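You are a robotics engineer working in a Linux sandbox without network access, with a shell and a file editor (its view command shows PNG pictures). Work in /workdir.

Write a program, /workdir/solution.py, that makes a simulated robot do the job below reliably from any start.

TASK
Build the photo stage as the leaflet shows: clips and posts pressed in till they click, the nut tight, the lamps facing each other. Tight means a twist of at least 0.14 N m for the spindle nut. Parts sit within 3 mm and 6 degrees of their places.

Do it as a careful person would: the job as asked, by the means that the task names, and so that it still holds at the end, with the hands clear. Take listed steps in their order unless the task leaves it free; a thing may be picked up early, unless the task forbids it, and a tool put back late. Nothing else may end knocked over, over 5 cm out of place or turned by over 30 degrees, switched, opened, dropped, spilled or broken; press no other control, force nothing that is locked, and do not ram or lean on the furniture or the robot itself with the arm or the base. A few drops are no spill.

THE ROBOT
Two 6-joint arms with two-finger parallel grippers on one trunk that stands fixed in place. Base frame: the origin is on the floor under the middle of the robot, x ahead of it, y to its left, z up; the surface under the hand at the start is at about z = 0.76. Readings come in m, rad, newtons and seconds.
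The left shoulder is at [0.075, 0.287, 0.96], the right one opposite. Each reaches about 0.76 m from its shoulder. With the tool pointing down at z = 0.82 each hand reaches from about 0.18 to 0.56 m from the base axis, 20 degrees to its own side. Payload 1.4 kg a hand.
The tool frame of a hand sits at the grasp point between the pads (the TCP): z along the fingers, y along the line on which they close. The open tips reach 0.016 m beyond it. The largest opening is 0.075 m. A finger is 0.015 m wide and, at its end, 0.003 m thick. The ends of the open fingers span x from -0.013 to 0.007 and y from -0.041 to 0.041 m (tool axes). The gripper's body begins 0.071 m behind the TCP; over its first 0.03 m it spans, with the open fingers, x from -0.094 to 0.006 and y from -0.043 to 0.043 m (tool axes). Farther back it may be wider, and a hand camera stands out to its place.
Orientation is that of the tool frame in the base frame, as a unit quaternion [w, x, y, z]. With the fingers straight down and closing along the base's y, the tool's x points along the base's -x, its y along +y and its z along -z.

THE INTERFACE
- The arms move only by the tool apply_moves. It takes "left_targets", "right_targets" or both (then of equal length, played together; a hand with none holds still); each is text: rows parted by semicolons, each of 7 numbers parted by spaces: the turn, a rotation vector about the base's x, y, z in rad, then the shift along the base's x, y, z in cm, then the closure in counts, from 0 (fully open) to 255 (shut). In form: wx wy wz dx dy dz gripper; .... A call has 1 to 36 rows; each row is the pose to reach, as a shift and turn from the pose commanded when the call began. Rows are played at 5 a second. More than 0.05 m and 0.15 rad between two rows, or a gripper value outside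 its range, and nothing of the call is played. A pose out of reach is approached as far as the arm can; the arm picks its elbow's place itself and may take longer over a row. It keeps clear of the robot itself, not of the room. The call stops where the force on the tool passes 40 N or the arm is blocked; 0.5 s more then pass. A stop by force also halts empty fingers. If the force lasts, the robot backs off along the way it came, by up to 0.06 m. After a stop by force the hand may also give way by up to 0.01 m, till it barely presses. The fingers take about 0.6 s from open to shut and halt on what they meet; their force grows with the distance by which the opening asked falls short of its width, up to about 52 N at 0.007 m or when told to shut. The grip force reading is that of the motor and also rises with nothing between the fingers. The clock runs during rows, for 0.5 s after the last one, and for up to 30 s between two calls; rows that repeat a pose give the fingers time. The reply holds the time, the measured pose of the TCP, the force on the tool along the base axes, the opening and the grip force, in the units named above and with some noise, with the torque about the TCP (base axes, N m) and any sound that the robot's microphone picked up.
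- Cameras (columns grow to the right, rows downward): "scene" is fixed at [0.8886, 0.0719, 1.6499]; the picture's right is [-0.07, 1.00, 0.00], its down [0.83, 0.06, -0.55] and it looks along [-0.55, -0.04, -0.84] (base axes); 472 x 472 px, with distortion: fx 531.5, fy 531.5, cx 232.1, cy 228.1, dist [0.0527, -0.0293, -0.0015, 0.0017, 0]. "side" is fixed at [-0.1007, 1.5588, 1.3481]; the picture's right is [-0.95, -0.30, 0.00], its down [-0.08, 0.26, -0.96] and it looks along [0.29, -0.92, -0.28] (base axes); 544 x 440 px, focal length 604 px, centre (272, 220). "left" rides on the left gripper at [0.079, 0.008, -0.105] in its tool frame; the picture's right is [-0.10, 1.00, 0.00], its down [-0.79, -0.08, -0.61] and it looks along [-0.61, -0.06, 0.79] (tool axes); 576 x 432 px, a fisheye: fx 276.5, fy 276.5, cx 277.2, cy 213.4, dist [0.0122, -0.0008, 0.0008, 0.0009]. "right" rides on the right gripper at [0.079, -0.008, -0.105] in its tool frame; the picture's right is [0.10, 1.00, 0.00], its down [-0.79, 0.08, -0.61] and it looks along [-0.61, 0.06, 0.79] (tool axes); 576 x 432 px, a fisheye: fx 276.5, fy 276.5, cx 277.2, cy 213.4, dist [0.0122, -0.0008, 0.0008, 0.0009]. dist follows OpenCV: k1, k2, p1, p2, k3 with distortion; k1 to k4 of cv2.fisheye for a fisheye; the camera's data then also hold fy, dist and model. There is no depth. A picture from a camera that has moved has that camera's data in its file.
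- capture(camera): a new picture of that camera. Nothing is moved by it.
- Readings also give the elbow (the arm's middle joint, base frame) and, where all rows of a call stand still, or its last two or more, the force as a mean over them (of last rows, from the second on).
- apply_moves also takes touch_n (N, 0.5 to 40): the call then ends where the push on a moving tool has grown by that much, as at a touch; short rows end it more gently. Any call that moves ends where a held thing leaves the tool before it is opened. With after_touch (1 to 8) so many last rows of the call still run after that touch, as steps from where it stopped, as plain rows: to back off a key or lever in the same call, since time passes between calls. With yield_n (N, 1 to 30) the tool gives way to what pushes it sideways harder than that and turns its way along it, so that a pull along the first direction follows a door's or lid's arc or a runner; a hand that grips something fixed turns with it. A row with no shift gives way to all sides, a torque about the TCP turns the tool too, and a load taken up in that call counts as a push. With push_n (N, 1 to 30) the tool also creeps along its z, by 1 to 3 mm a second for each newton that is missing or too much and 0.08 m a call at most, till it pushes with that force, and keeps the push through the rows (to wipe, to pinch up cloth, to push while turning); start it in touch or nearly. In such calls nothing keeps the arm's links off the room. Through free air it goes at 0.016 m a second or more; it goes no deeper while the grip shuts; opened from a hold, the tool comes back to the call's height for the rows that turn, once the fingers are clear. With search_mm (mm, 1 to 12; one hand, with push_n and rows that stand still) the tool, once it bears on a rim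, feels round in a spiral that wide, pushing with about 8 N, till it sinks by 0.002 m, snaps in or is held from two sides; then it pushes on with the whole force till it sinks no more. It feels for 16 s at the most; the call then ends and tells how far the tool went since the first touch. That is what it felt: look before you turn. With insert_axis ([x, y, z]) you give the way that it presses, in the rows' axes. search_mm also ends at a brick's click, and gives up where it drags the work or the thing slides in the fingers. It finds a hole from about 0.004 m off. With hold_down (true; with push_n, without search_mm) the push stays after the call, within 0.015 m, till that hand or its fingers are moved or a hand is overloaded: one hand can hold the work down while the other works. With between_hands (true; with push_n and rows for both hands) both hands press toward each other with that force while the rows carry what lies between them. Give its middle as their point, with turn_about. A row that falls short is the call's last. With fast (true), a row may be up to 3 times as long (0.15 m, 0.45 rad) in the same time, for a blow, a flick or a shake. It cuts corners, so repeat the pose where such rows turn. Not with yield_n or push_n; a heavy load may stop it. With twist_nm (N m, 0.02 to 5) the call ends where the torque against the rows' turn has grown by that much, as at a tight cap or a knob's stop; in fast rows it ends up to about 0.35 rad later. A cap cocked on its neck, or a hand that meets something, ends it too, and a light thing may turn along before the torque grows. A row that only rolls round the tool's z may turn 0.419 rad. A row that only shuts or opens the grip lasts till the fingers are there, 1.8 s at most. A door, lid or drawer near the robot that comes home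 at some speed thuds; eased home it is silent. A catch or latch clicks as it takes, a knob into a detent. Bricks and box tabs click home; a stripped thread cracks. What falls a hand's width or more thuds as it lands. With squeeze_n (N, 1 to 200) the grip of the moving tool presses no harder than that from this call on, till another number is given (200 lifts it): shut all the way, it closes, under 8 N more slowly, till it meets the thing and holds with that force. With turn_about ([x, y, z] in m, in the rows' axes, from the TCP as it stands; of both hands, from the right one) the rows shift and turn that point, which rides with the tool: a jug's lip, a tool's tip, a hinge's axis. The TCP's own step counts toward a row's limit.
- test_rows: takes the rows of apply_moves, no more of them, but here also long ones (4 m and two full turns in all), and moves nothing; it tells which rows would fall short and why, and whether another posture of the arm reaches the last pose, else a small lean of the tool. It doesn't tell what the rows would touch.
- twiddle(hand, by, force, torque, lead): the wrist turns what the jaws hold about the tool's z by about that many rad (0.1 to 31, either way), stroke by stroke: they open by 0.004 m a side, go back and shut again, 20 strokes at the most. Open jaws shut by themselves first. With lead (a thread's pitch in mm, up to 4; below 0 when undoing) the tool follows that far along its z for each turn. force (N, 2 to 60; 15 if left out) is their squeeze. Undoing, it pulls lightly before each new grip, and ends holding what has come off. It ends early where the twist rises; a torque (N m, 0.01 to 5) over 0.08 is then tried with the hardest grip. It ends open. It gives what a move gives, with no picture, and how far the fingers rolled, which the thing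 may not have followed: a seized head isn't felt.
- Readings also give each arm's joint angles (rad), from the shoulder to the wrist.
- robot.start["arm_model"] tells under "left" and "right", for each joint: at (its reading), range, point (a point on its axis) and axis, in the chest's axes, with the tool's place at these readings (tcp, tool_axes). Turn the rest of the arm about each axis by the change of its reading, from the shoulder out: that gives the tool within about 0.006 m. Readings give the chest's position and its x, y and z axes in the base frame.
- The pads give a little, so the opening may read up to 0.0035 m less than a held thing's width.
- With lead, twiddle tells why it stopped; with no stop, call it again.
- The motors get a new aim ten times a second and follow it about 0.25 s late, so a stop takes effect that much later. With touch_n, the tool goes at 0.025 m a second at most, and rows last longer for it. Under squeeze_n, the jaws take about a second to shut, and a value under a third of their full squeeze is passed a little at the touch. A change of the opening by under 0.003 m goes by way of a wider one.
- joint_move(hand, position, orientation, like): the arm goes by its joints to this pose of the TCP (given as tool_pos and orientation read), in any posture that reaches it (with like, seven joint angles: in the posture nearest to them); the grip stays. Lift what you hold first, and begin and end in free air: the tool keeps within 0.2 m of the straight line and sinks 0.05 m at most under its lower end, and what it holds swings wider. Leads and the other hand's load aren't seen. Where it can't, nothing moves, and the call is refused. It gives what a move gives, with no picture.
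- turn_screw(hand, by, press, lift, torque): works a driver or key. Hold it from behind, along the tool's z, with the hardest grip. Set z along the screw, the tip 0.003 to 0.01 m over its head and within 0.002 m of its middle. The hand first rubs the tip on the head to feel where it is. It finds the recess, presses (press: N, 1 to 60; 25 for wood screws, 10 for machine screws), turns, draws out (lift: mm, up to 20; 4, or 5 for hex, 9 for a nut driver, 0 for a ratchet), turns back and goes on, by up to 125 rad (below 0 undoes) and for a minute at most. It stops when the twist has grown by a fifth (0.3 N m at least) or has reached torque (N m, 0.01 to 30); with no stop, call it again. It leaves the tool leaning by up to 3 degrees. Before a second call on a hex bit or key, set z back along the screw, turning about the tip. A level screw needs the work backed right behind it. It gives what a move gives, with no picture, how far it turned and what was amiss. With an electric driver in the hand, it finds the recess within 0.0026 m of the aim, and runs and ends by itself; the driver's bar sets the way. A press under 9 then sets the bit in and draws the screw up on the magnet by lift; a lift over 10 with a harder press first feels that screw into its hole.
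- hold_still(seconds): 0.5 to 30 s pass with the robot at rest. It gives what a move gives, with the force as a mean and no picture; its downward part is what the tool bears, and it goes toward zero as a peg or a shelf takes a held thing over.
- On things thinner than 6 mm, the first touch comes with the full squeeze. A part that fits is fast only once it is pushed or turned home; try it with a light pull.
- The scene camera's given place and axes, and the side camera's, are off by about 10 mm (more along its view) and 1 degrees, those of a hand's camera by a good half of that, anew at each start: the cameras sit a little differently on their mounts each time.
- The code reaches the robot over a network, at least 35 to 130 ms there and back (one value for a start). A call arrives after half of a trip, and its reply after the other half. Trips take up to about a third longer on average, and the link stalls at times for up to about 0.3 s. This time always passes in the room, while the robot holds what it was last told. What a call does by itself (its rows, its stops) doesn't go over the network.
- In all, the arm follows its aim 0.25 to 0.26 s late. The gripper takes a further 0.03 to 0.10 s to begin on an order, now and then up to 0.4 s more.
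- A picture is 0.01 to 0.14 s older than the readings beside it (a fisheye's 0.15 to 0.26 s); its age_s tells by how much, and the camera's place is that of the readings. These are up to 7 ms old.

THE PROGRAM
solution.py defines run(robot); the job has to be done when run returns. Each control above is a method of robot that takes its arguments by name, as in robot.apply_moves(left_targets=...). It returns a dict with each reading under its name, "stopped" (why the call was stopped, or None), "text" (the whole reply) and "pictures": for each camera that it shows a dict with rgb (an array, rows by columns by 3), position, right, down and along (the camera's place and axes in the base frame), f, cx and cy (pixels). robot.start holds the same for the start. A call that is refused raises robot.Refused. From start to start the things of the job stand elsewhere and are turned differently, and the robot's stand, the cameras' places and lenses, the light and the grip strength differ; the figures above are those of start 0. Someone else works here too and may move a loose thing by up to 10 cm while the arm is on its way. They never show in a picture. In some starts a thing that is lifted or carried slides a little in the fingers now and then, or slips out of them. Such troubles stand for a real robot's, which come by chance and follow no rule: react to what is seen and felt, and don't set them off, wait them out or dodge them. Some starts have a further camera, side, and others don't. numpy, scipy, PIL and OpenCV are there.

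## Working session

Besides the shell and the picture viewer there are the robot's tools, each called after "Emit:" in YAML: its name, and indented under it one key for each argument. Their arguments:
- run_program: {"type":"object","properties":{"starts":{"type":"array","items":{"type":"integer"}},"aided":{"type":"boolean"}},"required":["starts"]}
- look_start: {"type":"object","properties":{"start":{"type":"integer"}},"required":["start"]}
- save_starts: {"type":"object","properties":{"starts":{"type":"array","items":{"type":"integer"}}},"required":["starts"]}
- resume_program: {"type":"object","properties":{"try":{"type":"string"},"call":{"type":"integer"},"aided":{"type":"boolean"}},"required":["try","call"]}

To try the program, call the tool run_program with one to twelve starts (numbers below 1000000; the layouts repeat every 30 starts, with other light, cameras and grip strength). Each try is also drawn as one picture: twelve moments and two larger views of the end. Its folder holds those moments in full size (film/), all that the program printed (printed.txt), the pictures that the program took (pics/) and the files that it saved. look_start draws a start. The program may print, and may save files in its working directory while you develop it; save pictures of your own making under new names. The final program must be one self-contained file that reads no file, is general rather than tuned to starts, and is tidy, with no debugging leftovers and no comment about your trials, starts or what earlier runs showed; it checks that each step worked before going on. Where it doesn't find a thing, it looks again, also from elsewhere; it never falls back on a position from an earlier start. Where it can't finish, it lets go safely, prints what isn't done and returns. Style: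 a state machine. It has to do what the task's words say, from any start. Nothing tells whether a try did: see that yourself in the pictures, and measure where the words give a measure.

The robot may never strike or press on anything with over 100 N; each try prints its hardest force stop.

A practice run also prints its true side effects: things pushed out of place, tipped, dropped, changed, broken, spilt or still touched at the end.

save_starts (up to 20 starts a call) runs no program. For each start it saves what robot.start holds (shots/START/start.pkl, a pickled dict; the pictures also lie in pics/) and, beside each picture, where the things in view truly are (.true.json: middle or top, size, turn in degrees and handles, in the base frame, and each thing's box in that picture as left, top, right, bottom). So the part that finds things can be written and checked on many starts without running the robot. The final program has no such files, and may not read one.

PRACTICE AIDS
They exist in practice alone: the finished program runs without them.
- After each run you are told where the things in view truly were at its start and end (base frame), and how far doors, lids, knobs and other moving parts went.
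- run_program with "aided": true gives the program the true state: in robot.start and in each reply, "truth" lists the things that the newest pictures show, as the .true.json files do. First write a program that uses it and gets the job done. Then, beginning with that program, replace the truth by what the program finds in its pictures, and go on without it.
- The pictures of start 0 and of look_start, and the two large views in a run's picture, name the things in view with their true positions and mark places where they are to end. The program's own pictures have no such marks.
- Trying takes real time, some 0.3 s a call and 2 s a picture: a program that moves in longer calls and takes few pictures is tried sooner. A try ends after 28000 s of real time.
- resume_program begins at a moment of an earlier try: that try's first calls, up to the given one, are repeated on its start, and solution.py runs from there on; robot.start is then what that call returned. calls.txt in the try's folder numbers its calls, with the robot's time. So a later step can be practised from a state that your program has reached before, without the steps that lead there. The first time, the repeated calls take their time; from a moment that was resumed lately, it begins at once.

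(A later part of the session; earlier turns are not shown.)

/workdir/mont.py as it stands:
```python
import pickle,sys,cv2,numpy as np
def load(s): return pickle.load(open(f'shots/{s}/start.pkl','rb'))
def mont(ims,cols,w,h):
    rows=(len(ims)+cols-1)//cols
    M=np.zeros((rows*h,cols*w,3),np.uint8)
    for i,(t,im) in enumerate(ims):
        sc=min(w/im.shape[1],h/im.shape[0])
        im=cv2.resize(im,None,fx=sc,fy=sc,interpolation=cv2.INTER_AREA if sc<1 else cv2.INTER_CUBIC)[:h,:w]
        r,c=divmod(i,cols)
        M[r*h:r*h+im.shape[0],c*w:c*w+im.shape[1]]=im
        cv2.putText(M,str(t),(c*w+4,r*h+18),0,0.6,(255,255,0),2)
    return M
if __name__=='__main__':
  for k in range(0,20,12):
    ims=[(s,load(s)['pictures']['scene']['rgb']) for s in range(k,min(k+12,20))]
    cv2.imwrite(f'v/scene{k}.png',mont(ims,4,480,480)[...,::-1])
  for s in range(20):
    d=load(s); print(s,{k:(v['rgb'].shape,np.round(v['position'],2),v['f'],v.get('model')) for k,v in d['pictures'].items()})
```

```bash
cd /workdir; cat > tt.py <<'E'
import json,glob,sys
for s in range(30):
    T={}
    for c in ['scene','left','right','side']:
        try: d=json.load(open(f'shots/{s}/pics/000_{c}.true.json'))
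        except: continue
        for t in d['things']:
            if 'yaw' not in t: 
                if s<5 and c=='scene': print(t)
                t['yaw']=999
            T[(t['name'],tuple(t['centre']))]=t
    out=[]
    for (n,c),t in sorted(T.items()):
        if n.split()[-1] in ('screwdriver','block','filter','post'): continue
        out.append(f"{n.split()[-1]}({c[0]*1000:.0f},{c[1]*1000:.0f},{c[2]*1000:.0f};{t['yaw']:.0f}{'/t%d'%t['tilt'] if t.get('tilt',0)>3 else ''})")
    print(s,' '.join(out))
E
python3 tt.py
```

```text
0 ring(605,264,769;-75/t9) backdrop(487,343,826;0) board(432,50,771;-90) head(381,-253,784;-119) head(405,-118,784;-174) plinth(308,-23,782;135) nut(279,100,772;-102) base(492,50,795;-90) platter(302,281,774;22) clip(616,-99,777;-46) clip(642,-239,777;12)
1 ring(561,360,771;-34) backdrop(487,443,826;0) board(432,150,771;-90) head(263,-41,783;124/t10) head(329,-149,784;89) plinth(266,88,782;24/t12) nut(263,151,770;-98/t18) base(492,150,795;-90) platter(291,374,774;-166) clip(544,-136,788;-90) clip(585,-102,783;-172)
2 ring(473,334,771;-141) backdrop(437,393,826;0) board(382,100,771;-90) head(257,-192,784;128) head(314,168,784;138) plinth(290,-82,782;170) nut(325,-5,772;110) base(442,100,795;-90) platter(298,310,774;171) clip(494,-186,788;-90) clip(584,-133,777;-76)
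{'name': 'calliper slide', 'centre': [0.531, 0.499, 0.764], 'moves': 'slides', 'axis': [0.0, -1.0, -0.02], 'now': -0.0, 'shut_open': [0.0, 0.1]}
3 ring(622,173,765;-3) slide(531,499,764;999) backdrop(487,293,826;0) head(293,-185,784;70) head(472,-393,778;58) plinth(256,-8,780;157/t8) nut(248,-90,766;63) base(492,0,795;-90) calliper(519,452,763;-90) platter(387,205,774;-90) clip(601,-163,777;85) clip(605,-52,777;-73)
{'name': 'calliper slide', 'centre': [0.531, 0.499, 0.764], 'moves': 'slides', 'axis': [0.0, -1.0, -0.02], 'now': -0.0, 'shut_open': [0.0, 0.1]}
4 ring(619,210,765;-13) slide(531,499,764;999) backdrop(487,293,826;0) head(345,-191,784;-4) head(453,-332,782;80/t12) plinth(261,78,781;40/t10) nut(355,47,772;83) base(506,-10,795;-70) calliper(519,452,763;-90) platter(387,205,774;-90) clip(586,-214,783;-2) clip(630,-206,777;61)
5 ring(436,215,771;-14) backdrop(437,343,826;0) board(382,50,771;-90) head(229,-244,784;-4) head(292,18,784;128) plinth(317,-120,782;-25) nut(265,159,772;-118) base(442,50,795;-90) platter(252,305,774;-168) clip(463,-90,776;-55/t90) clip(586,-93,777;1)
6 ring(531,278,771;71) backdrop(437,393,826;0) head(278,-158,784;-160) head(414,-324,778;22) handle(544,-385,771;1) plinth(224,107,782;-73) nut(284,455,766;-164) base(442,100,795;-90) platter(261,246,774;-24) clip(552,-145,777;1) clip(558,-74,777;-15)
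7 ring(570,188,765;-75) backdrop(437,293,826;0) board(382,0,771;-90) head(300,-74,784;27) head(323,-366,778;-144) plinth(243,-331,781;119/t10) nut(236,-132,772;124) base(442,0,795;-90) platter(260,246,774;-24) clip(572,-271,777;4) clip(589,-124,777;162)
8 ring(571,370,771;-35) backdrop(487,493,826;0) board(432,200,771;-90) head(253,224,781;160/t8) head(280,45,784;-169) plinth(367,11,782;-64) nut(275,-25,772;-83) base(492,200,795;-90) platter(309,398,774;153) clip(606,-52,771;89/t92) clip(638,-1,777;26)
9 ring(525,361,771;87) backdrop(437,443,826;0) board(382,150,771;-90) head(296,-5,784;25) head(356,-169,784;-57) plate(591,162,768;-92) plinth(234,156,782;107) nut(228,55,772;-72) base(442,150,795;-90) platter(242,380,774;12) clip(534,-29,783;-68) clip(603,140,780;-171/t76)
10 ring(510,384,771;-123) backdrop(437,443,826;0) board(382,150,771;-90) head(225,-121,784;-3) head(307,74,784;-174) plate(591,162,768;-92) plinth(208,254,780;0/t9) nut(230,74,772;-19) base(442,150,795;-90) platter(347,360,774;-173) clip(538,-1,783;-171) clip(579,42,777;161)
11 ring(509,334,771;-95) backdrop(487,393,826;0) board(432,100,771;-90) head(327,-80,784;-123) head(454,-278,778;-118) handle(594,-385,771;1) plinth(274,121,782;-119) nut(348,54,772;-47) base(492,100,795;-90) platter(401,302,774;-177) clip(607,-15,777;53) clip(609,-94,777;-3)
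12 ring(578,282,771;45) backdrop(487,343,826;0) board(432,50,771;-90) head(299,112,784;-105) head(437,-264,784;-131) plinth(276,-229,782;-126) nut(346,-62,772;-151) base(492,50,795;-90) platter(328,260,774;-98) clip(587,-199,783;-55) clip(590,-130,783;45)
13 ring(412,225,771;-50) backdrop(387,343,826;0) board(332,50,771;-90) head(217,-161,784;-66) head(238,-288,781;-178/t9) plinth(253,-69,782;141) nut(226,23,772;-25) base(392,50,795;-90) platter(204,285,774;174) clip(512,-177,777;94) clip(528,-215,770;-63/t90)
14 ring(513,271,771;126) backdrop(437,343,826;0) board(382,50,771;-90) head(246,-226,784;-13) head(260,-74,784;2) plinth(206,25,780;101/t9) nut(289,65,772;91) base(442,50,795;-90) platter(252,297,774;144) clip(563,-109,777;-86) clip(586,-201,777;-176)
15 ring(567,291,768;-10/t7) backdrop(437,393,826;0) board(382,100,771;-90) head(202,118,778;1) head(236,-189,784;96) plinth(292,-22,782;-76) nut(257,-139,772;-113) base(442,100,795;-90) platter(257,256,774;-25) clip(560,-104,772;31/t90) clip(580,-158,777;-110)
16 ring(590,415,771;123) backdrop(487,493,826;0) board(432,200,771;-90) head(258,274,782;-139/t8) head(278,13,784;157) plinth(310,176,782;-157) nut(373,77,772;-103) base(492,200,795;-90) platter(311,421,774;-162) clip(611,168,777;99) clip(638,-84,777;-113)
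17 ring(619,269,765;4) backdrop(487,393,826;0) board(432,100,771;-90) head(274,75,784;-163) head(348,203,784;-19) plinth(406,-219,782;130) nut(301,-133,772;-89) base(492,100,795;-90) platter(387,305,774;-90) clip(506,-173,784;-180/t36) clip(625,-70,777;-163)
18 ring(595,219,770;-143/t12) backdrop(487,343,826;0) board(432,50,771;-90) head(251,-162,778;173) head(361,-311,778;-38) plinth(308,14,782;3) nut(312,87,772;-27) base(492,50,795;-90) platter(317,184,774;88) clip(632,-121,770;79/t90) clip(635,-222,770;-85/t90)
19 ring(508,255,771;149) backdrop(437,343,826;0) board(382,50,771;-90) head(227,-52,784;-153) head(274,-133,784;58) plinth(305,-326,776;85) nut(224,100,772;60) base(442,50,795;-90) platter(240,276,774;-164) clip(539,-126,783;-20) clip(583,-65,777;133)
20 ring(531,396,771;-172) backdrop(437,493,826;0) board(382,200,771;-90) head(235,68,784;-168) head(287,-114,784;107) plinth(229,202,782;60) nut(339,591,766;147) base(442,200,795;-90) platter(337,405,774;-90) clip(577,-9,777;126) clip(593,72,777;6)
21 ring(564,392,771;179) backdrop(487,443,826;0) board(432,150,771;-90) head(303,-114,784;46) head(384,-68,784;-18) plinth(342,159,782;22) nut(312,236,772;141) base(492,150,795;-90) platter(387,355,774;-90) clip(602,-27,777;23) clip(609,-132,777;29)
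22 ring(541,257,771;-110) backdrop(537,343,826;0) board(482,50,771;-90) head(362,-92,784;-25) head(454,-291,781;-137/t7) plinth(431,-169,782;82) nut(343,-157,772;-24) base(532,72,795;-91) calliper(569,502,763;-90) platter(353,236,774;-5) clip(657,-239,777;91) clip(666,-5,777;163)
23 ring(557,338,769;9/t9) backdrop(437,393,826;0) board(382,100,771;-90) head(203,0,781;87/t9) head(255,-188,784;-10) plinth(398,-293,776;-17) nut(254,175,772;-84) base(442,100,795;-90) platter(242,328,774;169) clip(558,-79,777;-143) clip(566,9,777;-58)
24 ring(744,109,771;-159) backdrop(764,216,826;-45) head(243,-131,784;-146) head(378,157,782;-145/t9) screw(221,-453,777;-129) plinth(475,146,782;50) screw(206,-471,777;-129) nut(310,96,766;75) base(560,6,795;-135) platter(596,288,774;-133) clip(465,-304,777;80) clip(486,-235,777;-179)
25 ring(564,425,768;36/t7) backdrop(437,493,826;0) board(382,200,771;-90) head(216,-1,783;-29/t12) head(248,-125,783;77/t16) plinth(389,-144,780;-31/t7) nut(211,206,769;3/t15) base(442,200,795;-90) platter(252,440,774;100) clip(494,-46,788;-90) clip(590,95,777;-20)
26 ring(593,341,771;-123/t13) backdrop(487,443,826;0) board(432,150,771;-90) head(274,256,784;70) head(355,-1,784;74) plate(641,162,768;-92) plinth(257,-41,780;-85/t9) nut(254,39,766;-81) base(492,150,795;-90) platter(387,355,774;-90) clip(619,-109,777;-74) clip(631,19,772;42/t90)
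27 ring(494,288,771;42) backdrop(437,343,826;0) board(382,50,771;-90) head(204,86,781;-86/t9) head(353,-118,784;-69) handle(544,-435,771;1) plinth(239,-17,782;-46) nut(380,436,766;-59) base(442,50,795;-90) platter(257,260,774;88) clip(557,-137,771;81/t92) clip(568,-211,777;-7)
28 ring(500,384,771;0) backdrop(437,443,826;0) board(382,150,771;-90) head(262,208,784;79) head(354,-243,778;94) plinth(296,-114,782;-6) nut(324,30,772;175) base(442,150,795;-90) platter(395,365,774;-95) clip(576,-64,777;51) clip(588,-12,777;-17)
29 ring(574,350,771;-14) backdrop(487,443,826;0) board(432,150,771;-90) head(281,-215,778;38) head(334,-132,784;62) plinth(280,-47,782;52) nut(287,81,772;103) base(492,150,795;-90) platter(304,298,774;117) clip(580,-100,783;-78) clip(611,-20,777;75)
```

```bash
cd /workdir; cat > solution.py <<'E'
import numpy as np, time, pickle
from scipy.spatial.transform import Rotation as Ro
def q2R(q): return Ro.from_quat([q[1],q[2],q[3],q[0]]).as_matrix()
DOWN=np.diag([-1.,1,-1])
def run(robot):
    s=robot.start
    cmd={h:[np.array(s[h+'_tool_pos']),q2R(s[h+'_orientation'])] for h in('left','right')}
    def go(h,p,R,g=0):
        p0,R0=cmd[h]; p=np.array(p)
        rv=Ro.from_matrix(R@R0.T).as_rotvec(); d=p-p0
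        n=int(max(np.linalg.norm(d)/0.04,np.linalg.norm(rv)/0.12))+1
        rows=[ ' '.join('%.5f'%v for v in list(rv*min(1,(i+1)/n))+list(d*100*min(1,(i+1)/n)))+' %d'%g for i in range(n+2)]
        t=time.time()
        r=robot.apply_moves(**{h+'_targets':';'.join(rows)})
        print(h,p,'\n',r['text'],list(r.keys()),list(r.get('pictures',{}).keys()),time.time()-t)
        cmd[h]=[p,R]
        return r
    def Ry(d): return Ro.from_euler('y',d,degrees=True).as_matrix()
    def cap(h):
        r=robot.capture(camera=h); print(r['text'], list(r.keys()))
    go('right',[0.30,-0.30,0.98],DOWN)
    for p,a in [([0.5,0.15,1.05],-45),([0.58,0.15,1.0],-55),([0.58,0.05,1.0],-55),([0.58,0.05,0.92],-55),([0.58,0.15,0.92],-55),([0.58,0.25,0.92],-55),([0.58,0.25,1.0],-55)]:
        go('left',p,Ry(a)@DOWN); cap('left')
    go('left',[0.5,0.1,0.92],DOWN); cap('left')
    go('left',[0.5,0.05,0.88],DOWN); cap('left')
    go('left',[0.35,0.25,0.86],DOWN); cap('left')
E
```

```text
(no output)
```

Emit:
run_program:
  starts: [0]
  aided: true

```text
start 0: the program ran to its end; ended at 20 s after 21 calls; force stops 0; side effects: none; picture: runs/004_start0/film.png
truly, at the start (base frame, m): stage base middle [0.492, 0.05, 0.795], turned -90.0 degrees; bearing ring middle [0.605, 0.264, 0.769], turned -75.0 degrees; white platter middle [0.302, 0.281, 0.774], turned 22.0 degrees; red plinth middle [0.308, -0.023, 0.782], turned 135.0 degrees; green backdrop middle [0.487, 0.343, 0.826], turned 0.0 degrees; lamp head middle [0.405, -0.118, 0.784], turned -174.0 degrees; orange filter middle [0.467, -0.211, 0.791], turned -90.0 degrees; lamp head middle [0.381, -0.253, 0.784], turned -119.0 degrees; blue filter middle [0.467, -0.147, 0.791], turned -90.0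 degrees; spindle nut middle [0.279, 0.1, 0.772], turned -102.0 degrees; yellow card clip middle [0.642, -0.239, 0.777], turned 12.0 degrees; yellow card clip middle [0.616, -0.099, 0.777], turned -46.0 degrees; lamp post middle [0.544, -0.122, 0.811], turned -90.0 degrees; lamp post middle [0.544, -0.158, 0.811], turned -90.0 degrees; grey kit board middle [0.432, 0.05, 0.771], turned -90.0 degrees; cross screwdriver middle [0.604, -0.335, 0.771], turned 3.0 degrees
truly, at the end (base frame, m): stage base middle [0.492, 0.05, 0.795], turned -90.0 degrees; bearing ring middle [0.605, 0.264, 0.769], turned -75.0 degrees; white platter middle [0.302, 0.281, 0.774], turned 22.0 degrees; red plinth middle [0.308, -0.023, 0.782], turned 135.0 degrees; green backdrop middle [0.487, 0.343, 0.826], turned 0.0 degrees; lamp head middle [0.405, -0.118, 0.784], turned -174.0 degrees; orange filter middle [0.467, -0.211, 0.791], turned -90.0 degrees; lamp head middle [0.381, -0.253, 0.784], turned -119.0 degrees; blue filter middle [0.467, -0.147, 0.791], turned -90.0 degrees; spindle nut middle [0.279, 0.1, 0.772], turned -102.0 degrees; yellow card clip middle [0.642, -0.239, 0.777], turned 12.0 degrees; yellow card clip middle [0.616, -0.099, 0.777], turned -46.0 degrees; lamp post middle [0.544, -0.122, 0.811], turned -90.0 degrees; lamp post middle [0.544, -0.158, 0.811], turned -90.0 degrees; grey kit board middle [0.432, 0.05, 0.771], turned -90.0 degrees; vernier calliper middle [0.519, 0.502, 0.763], turned -90.0 degrees
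1.0524]
right_tool_pos: [0.2986, -0.2983, 0.9794]
right_orientation: [-0.013, 0.003, 1.0, 0.005]
right_wrist_force: [2.1, 0.1, 0.9]
right_mean force: [1.3, -0.13, 0.46]
right_ft_torque: [0.01, 0.01, -0.05]
right_width: 0.0748
right_finger_force: 0.0
right_joint angles: [-0.002, 0.063, 0.0, 1.768, 1.337, 1.56, 0.003]
right_elbow: [0.1008, -0.3019, 1.2234]
left joints allow a turn about the tool's z of: [0.0, -1.571]
chest position: [0.0001, 0.0, 0.9599]
chest axes: [[1.0, 0.0, 0.0], [0.0, 1.0, 0.0], [0.0, 0.0, 1.0]] ['stopped', 'text', 'time', 'left_tool_pos', 'left_orientation', 'left_wrist_force', 'left_mean force', 'left_ft_torque', 'left_width', 'left_finger_force', 'left_joint angles', 'left_elbow', 'right_tool_pos', 'right_orientation', 'right_wrist_force', 'right_mean force', 'right_ft_torque', 'right_width', 'right_finger_force', 'right_joint angles', 'right_elbow', "left joints allow a turn about the tool's z of", 'chest position', 'chest axes', 'truth', 'pictures'] [] 1.216564416885376
taken ['stopped', 'text', 'taken', 'truth', 'pictures']
left [0.35 0.25 0.86] 
 time: 19.4
left_tool_pos: [0.3589, 0.2797, 0.8698]
left_orientation: [0.073, -0.006, 0.997, 0.007]
left_wrist_force: [2.6, 1.0, -0.8]
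left_mean force: [2.2, -0.1, 0.01]
left_ft_torque: [0.02, 0.08, 0.07]
left_width: 0.075
left_finger_force: 0.0
left_joint angles: [0.068, 0.223, 0.0, 2.011, 0.763, 1.593, 0.08]
left_elbow: [0.1361, 0.2953, 1.2146]
right_tool_pos: [0.2985, -0.2983, 0.9793]
right_orientation: [-0.013, 0.003, 1.0, 0.005]
right_wrist_force: [1.3, 0.0, 0.2]
right_mean force: [1.52, 0.15, 0.79]
right_ft_torque: [-0.02, 0.04, -0.02]
right_width: 0.0748
right_finger_force: 0.0
right_joint angles: [-0.002, 0.063, 0.0, 1.768, 1.335, 1.56, 0.003]
right_elbow: [0.1008, -0.3019, 1.2234]
left joints allow a turn about the tool's z of: [2.269, -2.094]
chest position: [0.0001, 0.0, 0.9599]
chest axes: [[1.0, 0.0, 0.0], [0.0, 1.0, 0.0], [0.0, 0.0, 1.0]] ['stopped', 'text', 'time', 'left_tool_pos', 'left_orientation', 'left_wrist_force', 'left_mean force', 'left_ft_torque', 'left_width', 'left_finger_force', 'left_joint angles', 'left_elbow', 'right_tool_pos', 'right_orientation', 'right_wrist_force', 'right_mean force', 'right_ft_torque', 'right_width', 'right_finger_force', 'right_joint angles', 'right_elbow', "left joints allow a turn about the tool's z of", 'chest position', 'chest axes', 'truth', 'pictures'] [] 1.9423925876617432
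taken ['stopped', 'text', 'taken', 'truth', 'pictures']
```

```bash
cd /workdir/runs/004_start0; ls -R . | head -80; cat calls.txt | cut -c1-200; grep -E "^left \[|left_tool_pos|left_orient|allow|short|reach" printed.txt | cut -c1-250; head -40 printed.txt | cut -c1-400
```

```text
.:
calls.txt
film
film.png
pics
printed.txt
solution.py

./film:
00_0s.png
01_0s.png
02_6s.png
03_6s.png
04_6s.png
05_12s.png
06_12s.png
07_19s.png
08_19s.png
09_19s.png
10_20s.png
11_20s.png

./pics:
000_left.json
000_left.png
000_right.json
000_right.png
000_scene.json
000_scene.png
000_side.json
000_side.png
003_left.json
003_left.png
006_left.json
006_left.png
008_left.json
008_left.png
010_left.json
010_left.png
012_left.json
012_left.png
015_left.json
015_left.png
017_left.json
017_left.png
019_left.json
019_left.png
021_left.json
021_left.png
024_left.json
024_left.png
1 1.8 s apply_moves
2 4.1 s apply_moves
3 4.2 s capture
4 5.8 s apply_moves
5 5.8 s capture
6 7.4 s apply_moves
7 7.4 s capture
8 8.8 s apply_moves
9 8.9 s capture
10 10.4 s apply_moves
11 10.5 s capture
12 12.1 s apply_moves
13 12.1 s capture
14 13.5 s apply_moves
15 13.5 s capture
16 15.5 s apply_moves
17 15.6 s capture
18 16.9 s apply_moves
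19 17.0 s capture
20 19.4 s apply_moves
21 19.5 s capture
left_tool_pos: [0.2626, 0.0856, 0.9874]
left_orientation: [0.01, 0.007, 1.0, -0.004]
right joints allow a turn about the tool's z of: [2.094, -2.094]
chest axes: [[1.0, 0.0, 0.0], [0.0, 1.0, 0.0], [0.0, 0.0, 1.0]] ['stopped', 'text', 'time', 'left_tool_pos', 'left_orientation', 'left_wrist_force', 'left_mean force', 'left_ft_torque', 'left_width', 'left_finger_force', 'left_joint angles', 'left_el
left [0.5  0.15 1.05] 
left_tool_pos: [0.4884, 0.148, 1.0489]
left_orientation: [0.368, -0.002, 0.93, -0.005]
left joints allow a turn about the tool's z of: [2.443, -1.745]
chest axes: [[1.0, 0.0, 0.0], [0.0, 1.0, 0.0], [0.0, 0.0, 1.0]] ['stopped', 'text', 'time', 'left_tool_pos', 'left_orientation', 'left_wrist_force', 'left_mean force', 'left_ft_torque', 'left_width', 'left_finger_force', 'left_joint angles', 'left_el
left [0.58 0.15 1.  ] 
left_tool_pos: [0.5776, 0.1476, 1.0111]
left_orientation: [0.463, -0.003, 0.886, -0.011]
left joints allow a turn about the tool's z of: [2.269, -1.745]
chest axes: [[1.0, 0.0, 0.0], [0.0, 1.0, 0.0], [0.0, 0.0, 1.0]] ['stopped', 'text', 'time', 'left_tool_pos', 'left_orientation', 'left_wrist_force', 'left_mean force', 'left_ft_torque', 'left_width', 'left_finger_force', 'left_joint angles', 'left_el
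left [0.58 0.05 1.  ] 
left_tool_pos: [0.5768, 0.0463, 1.0087]
left_orientation: [0.471, 0.007, 0.882, -0.01]
left joints allow a turn about the tool's z of: [2.443, -1.745]
chest axes: [[1.0, 0.0, 0.0], [0.0, 1.0, 0.0], [0.0, 0.0, 1.0]] ['stopped', 'text', 'time', 'left_tool_pos', 'left_orientation', 'left_wrist_force', 'left_mean force', 'left_ft_torque', 'left_width', 'left_finger_force', 'left_joint angles', 'left_el
left [0.58 0.05 0.92] 
left_tool_pos: [0.5763, 0.0459, 0.9299]
left_orientation: [0.46, 0.01, 0.888, -0.002]
left joints allow a turn about the tool's z of: [2.443, -1.745]
chest axes: [[1.0, 0.0, 0.0], [0.0, 1.0, 0.0], [0.0, 0.0, 1.0]] ['stopped', 'text', 'time', 'left_tool_pos', 'left_orientation', 'left_wrist_force', 'left_mean force', 'left_ft_torque', 'left_width', 'left_finger_force', 'left_joint angles', 'left_el
left [0.58 0.15 0.92] 
left_tool_pos: [0.5786, 0.1513, 0.9067]
left_orientation: [0.445, -0.007, 0.895, 0.01]
left joints allow a turn about the tool's z of: [2.269, -1.745]
chest axes: [[1.0, 0.0, 0.0], [0.0, 1.0, 0.0], [0.0, 0.0, 1.0]] ['stopped', 'text', 'time', 'left_tool_pos', 'left_orientation', 'left_wrist_force', 'left_mean force', 'left_ft_torque', 'left_width', 'left_finger_force', 'left_joint angles', 'left_el
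left [0.58 0.25 0.92] 
left_tool_pos: [0.5776, 0.2537, 0.9048]
left_orientation: [0.442, -0.01, 0.897, 0.006]
left joints allow a turn about the tool's z of: [2.094, -1.92]
chest axes: [[1.0, 0.0, 0.0], [0.0, 1.0, 0.0], [0.0, 0.0, 1.0]] ['stopped', 'text', 'time', 'left_tool_pos', 'left_orientation', 'left_wrist_force', 'left_mean force', 'left_ft_torque', 'left_width', 'left_finger_force', 'left_joint angles', 'left_el
left [0.58 0.25 1.  ] 
left_tool_pos: [0.5835, 0.2524, 0.9903]
left_orientation: [0.462, -0.01, 0.887, 0.003]
left joints allow a turn about the tool's z of: [2.094, -1.92]
chest axes: [[1.0, 0.0, 0.0], [0.0, 1.0, 0.0], [0.0, 0.0, 1.0]] ['stopped', 'text', 'time', 'left_tool_pos', 'left_orientation', 'left_wrist_force', 'left_mean force', 'left_ft_torque', 'left_width', 'left_finger_force', 'left_joint angles', 'left_el
left [0.5  0.1  0.92] 
left_tool_pos: [0.5292, 0.1284, 0.9425]
left_orientation: [0.125, 0.007, 0.992, -0.004]
left hand out of reach, approached as far as the arm can: row 7 (row 7: joint 4 at its end (1 is at the shoulder); short by 0.012 m and 0.07 rad)
left joints allow a turn about the tool's z of: [0.175, -1.745]
chest axes: [[1.0, 0.0, 0.0], [0.0, 1.0, 0.0], [0.0, 0.0, 1.0]] ['stopped', 'text', 'time', 'left_tool_pos', 'left_orientation', 'left_wrist_force', 'left_ft_torque', 'left_width', 'left_finger_force', 'left_joint angles', 'left_elbow', 'left hand ou
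left [0.5  0.05 0.88] 
left_tool_pos: [0.5104, 0.0814, 0.8939]
left_orientation: [0.084, 0.01, 0.996, 0.003]
left joints allow a turn about the tool's z of: [0.0, -1.571]
chest axes: [[1.0, 0.0, 0.0], [0.0, 1.0, 0.0], [0.0, 0.0, 1.0]] ['stopped', 'text', 'time', 'left_tool_pos', 'left_orientation', 'left_wrist_force', 'left_mean force', 'left_ft_torque', 'left_width', 'left_finger_force', 'left_joint angles', 'left_el
left [0.35 0.25 0.86] 
left_tool_pos: [0.3589, 0.2797, 0.8698]
left_orientation: [0.073, -0.006, 0.997, 0.007]
left joints allow a turn about the tool's z of: [2.269, -2.094]
chest axes: [[1.0, 0.0, 0.0], [0.0, 1.0, 0.0], [0.0, 0.0, 1.0]] ['stopped', 'text', 'time', 'left_tool_pos', 'left_orientation', 'left_wrist_force', 'left_mean force', 'left_ft_torque', 'left_width', 'left_finger_force', 'left_joint angles', 'left_el
right [ 0.3  -0.3   0.98] 
 time: 1.8
left_tool_pos: [0.2626, 0.0856, 0.9874]
left_orientation: [0.01, 0.007, 1.0, -0.004]
left_wrist_force: [-0.3, 0.7, 0.6]
left_mean force: [0.34, 0.22, 0.06]
left_ft_torque: [0.0, 0.0, 0.0]
left_width: 0.075
left_finger_force: 0.1
left_joint angles: [0.721, 0.19, 0.0, 1.583, 1.347, 1.578, 0.707]
left_elbow: [0.1102, 0.2533, 1.2207]
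right_tool_pos: [0.2995, -0.2985, 0.9798]
right_orientation: [-0.012, 0.004, 1.0, 0.006]
right_wrist_force: [1.7, -0.4, 1.2]
right_mean force: [1.86, 0.28, 0.84]
right_ft_torque: [0.06, 0.01, 0.0]
right_width: 0.0748
right_finger_force: 0.1
right_joint angles: [-0.002, 0.065, 0.0, 1.765, 1.337, 1.559, 0.007]
right_elbow: [0.1008, -0.3019, 1.2234]
right joints allow a turn about the tool's z of: [2.094, -2.094]
chest position: [0.0001, 0.0, 0.9599]
chest axes: [[1.0, 0.0, 0.0], [0.0, 1.0, 0.0], [0.0, 0.0, 1.0]] ['stopped', 'text', 'time', 'left_tool_pos', 'left_orientation', 'left_wrist_force', 'left_mean force', 'left_ft_torque', 'left_width', 'left_finger_force', 'left_joint angles', 'left_elbow', 'right_tool_pos', 'right_orientation', 'right_wrist_force', 'right_mean force', 'right_ft_torque', 'right_width', 'right_finger_force', 'right_j
left [0.5  0.15 1.05] 
 time: 4.1
left_tool_pos: [0.4884, 0.148, 1.0489]
left_orientation: [0.368, -0.002, 0.93, -0.005]
left_wrist_force: [-2.5, 1.1, -0.7]
left_mean force: [-2.26, 0.72, -1.55]
left_ft_torque: [-0.04, 0.07, -0.01]
left_width: 0.075
left_finger_force: 0.1
left_joint angles: [0.408, 0.229, 0.0, 1.428, 0.77, 1.838, 0.312]
left_elbow: [0.1327, 0.2696, 1.2187]
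right_tool_pos: [0.2993, -0.2985, 0.9797]
right_orientation: [-0.012, 0.003, 1.0, 0.006]
right_wrist_force: [2.2, -0.3, 1.3]
right_mean force: [1.95, 0.08, 0.96]
right_ft_torque: [0.04, 0.04, -0.03]
right_width: 0.0748
```

View /workdir/runs/004_start0/film.png

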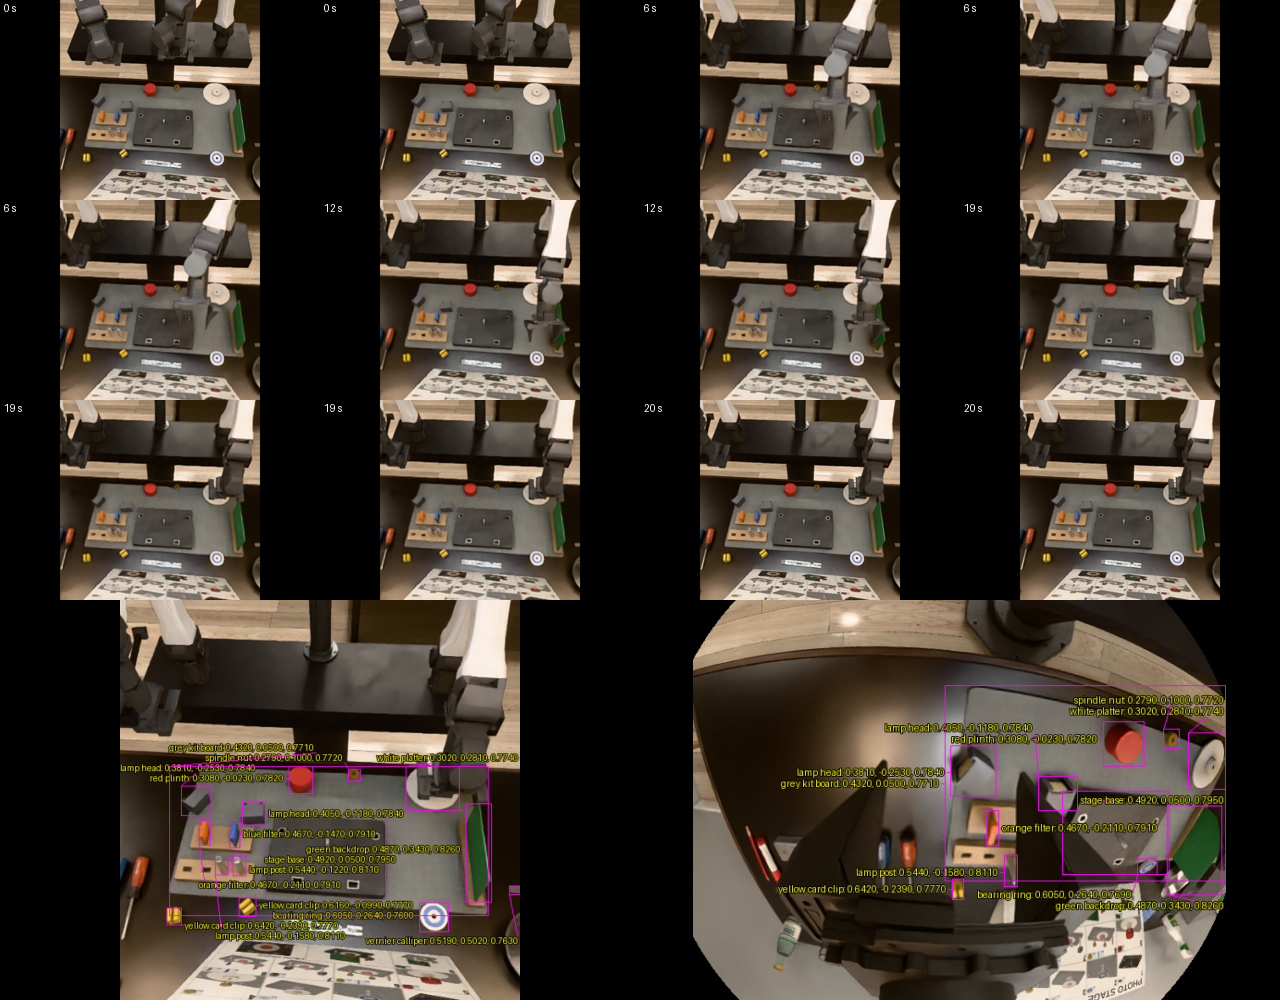

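```bash
cd /workdir; cat > m2.py <<'E'
import sys,cv2,numpy as np,os
from mont import mont
out=sys.argv[1]; cols=int(sys.argv[2]); sc=float(sys.argv[3]); rot=int(sys.argv[4])
ims=[]
for f in sys.argv[5:]:
    im=cv2.imread(f)
    if rot: im=im[::-1,::-1]
    ims.append((os.path.basename(f)[:-4],np.ascontiguousarray(im)))
cv2.imwrite(out,mont(ims,cols,int(576*sc),int(432*sc)))
E
python3 m2.py v/a.png 3 1.1 1 runs/004_start0/pics/0{03,06,08,10,12,15,17,19,21}_left.png
```

```text
(no output)
```

View /workdir/v/a.png

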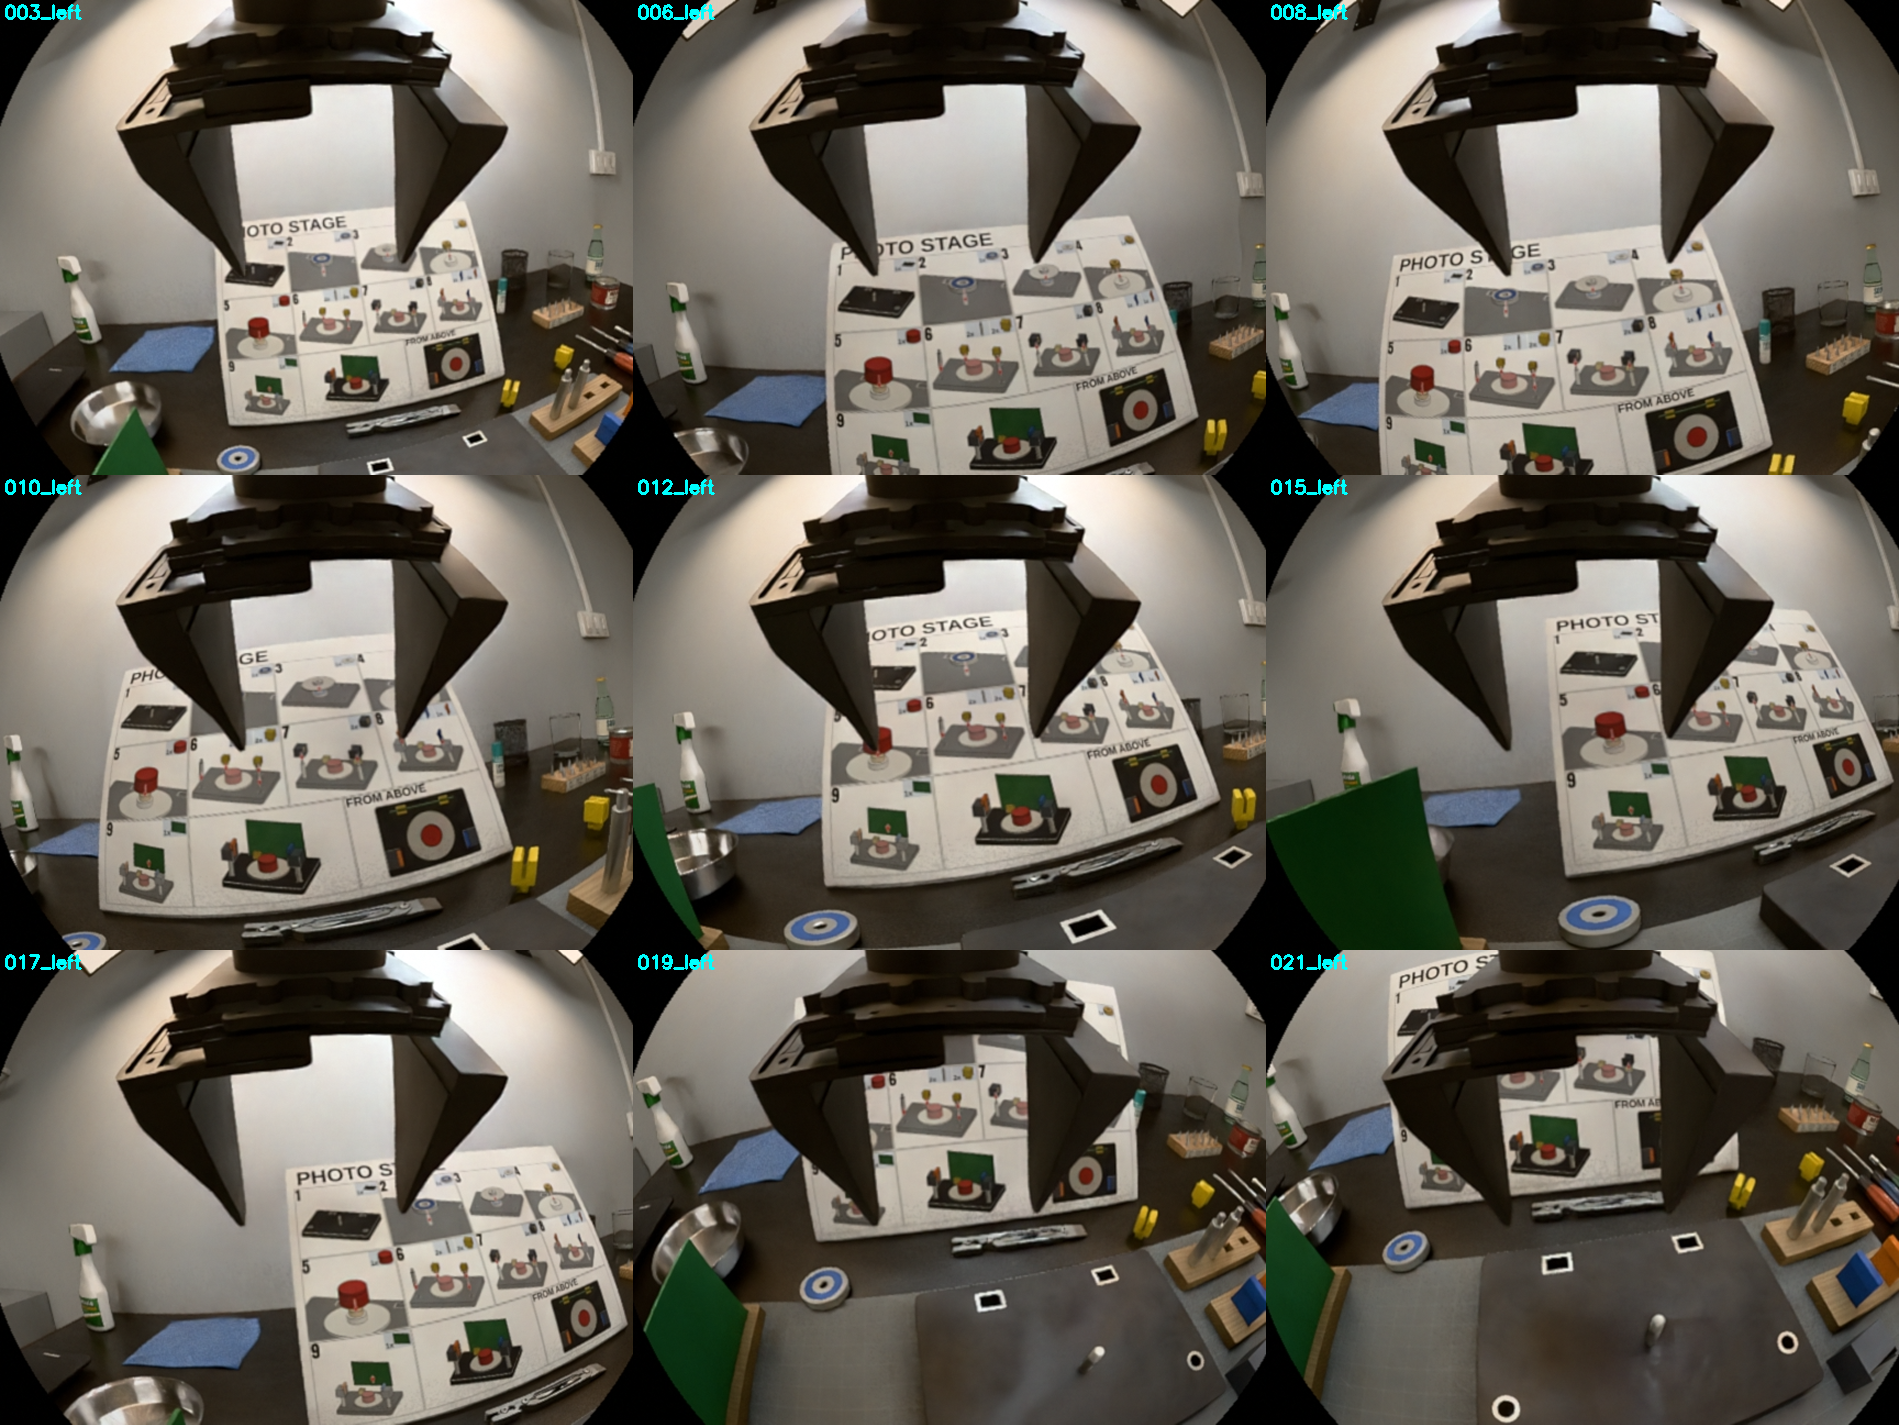

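```bash
cd /workdir; python3 -c "
import cv2,numpy as np
a=cv2.imread('runs/004_start0/pics/010_left.png')[::-1,::-1][150:410,80:480]
b=cv2.imread('runs/004_start0/pics/008_left.png')[::-1,::-1][200:432,90:490]
cv2.imwrite('v/a.png',cv2.resize(np.vstack([b,a]),None,fx=3.5,fy=3.5,interpolation=cv2.INTER_CUBIC))"
```

```text
(no output)
```

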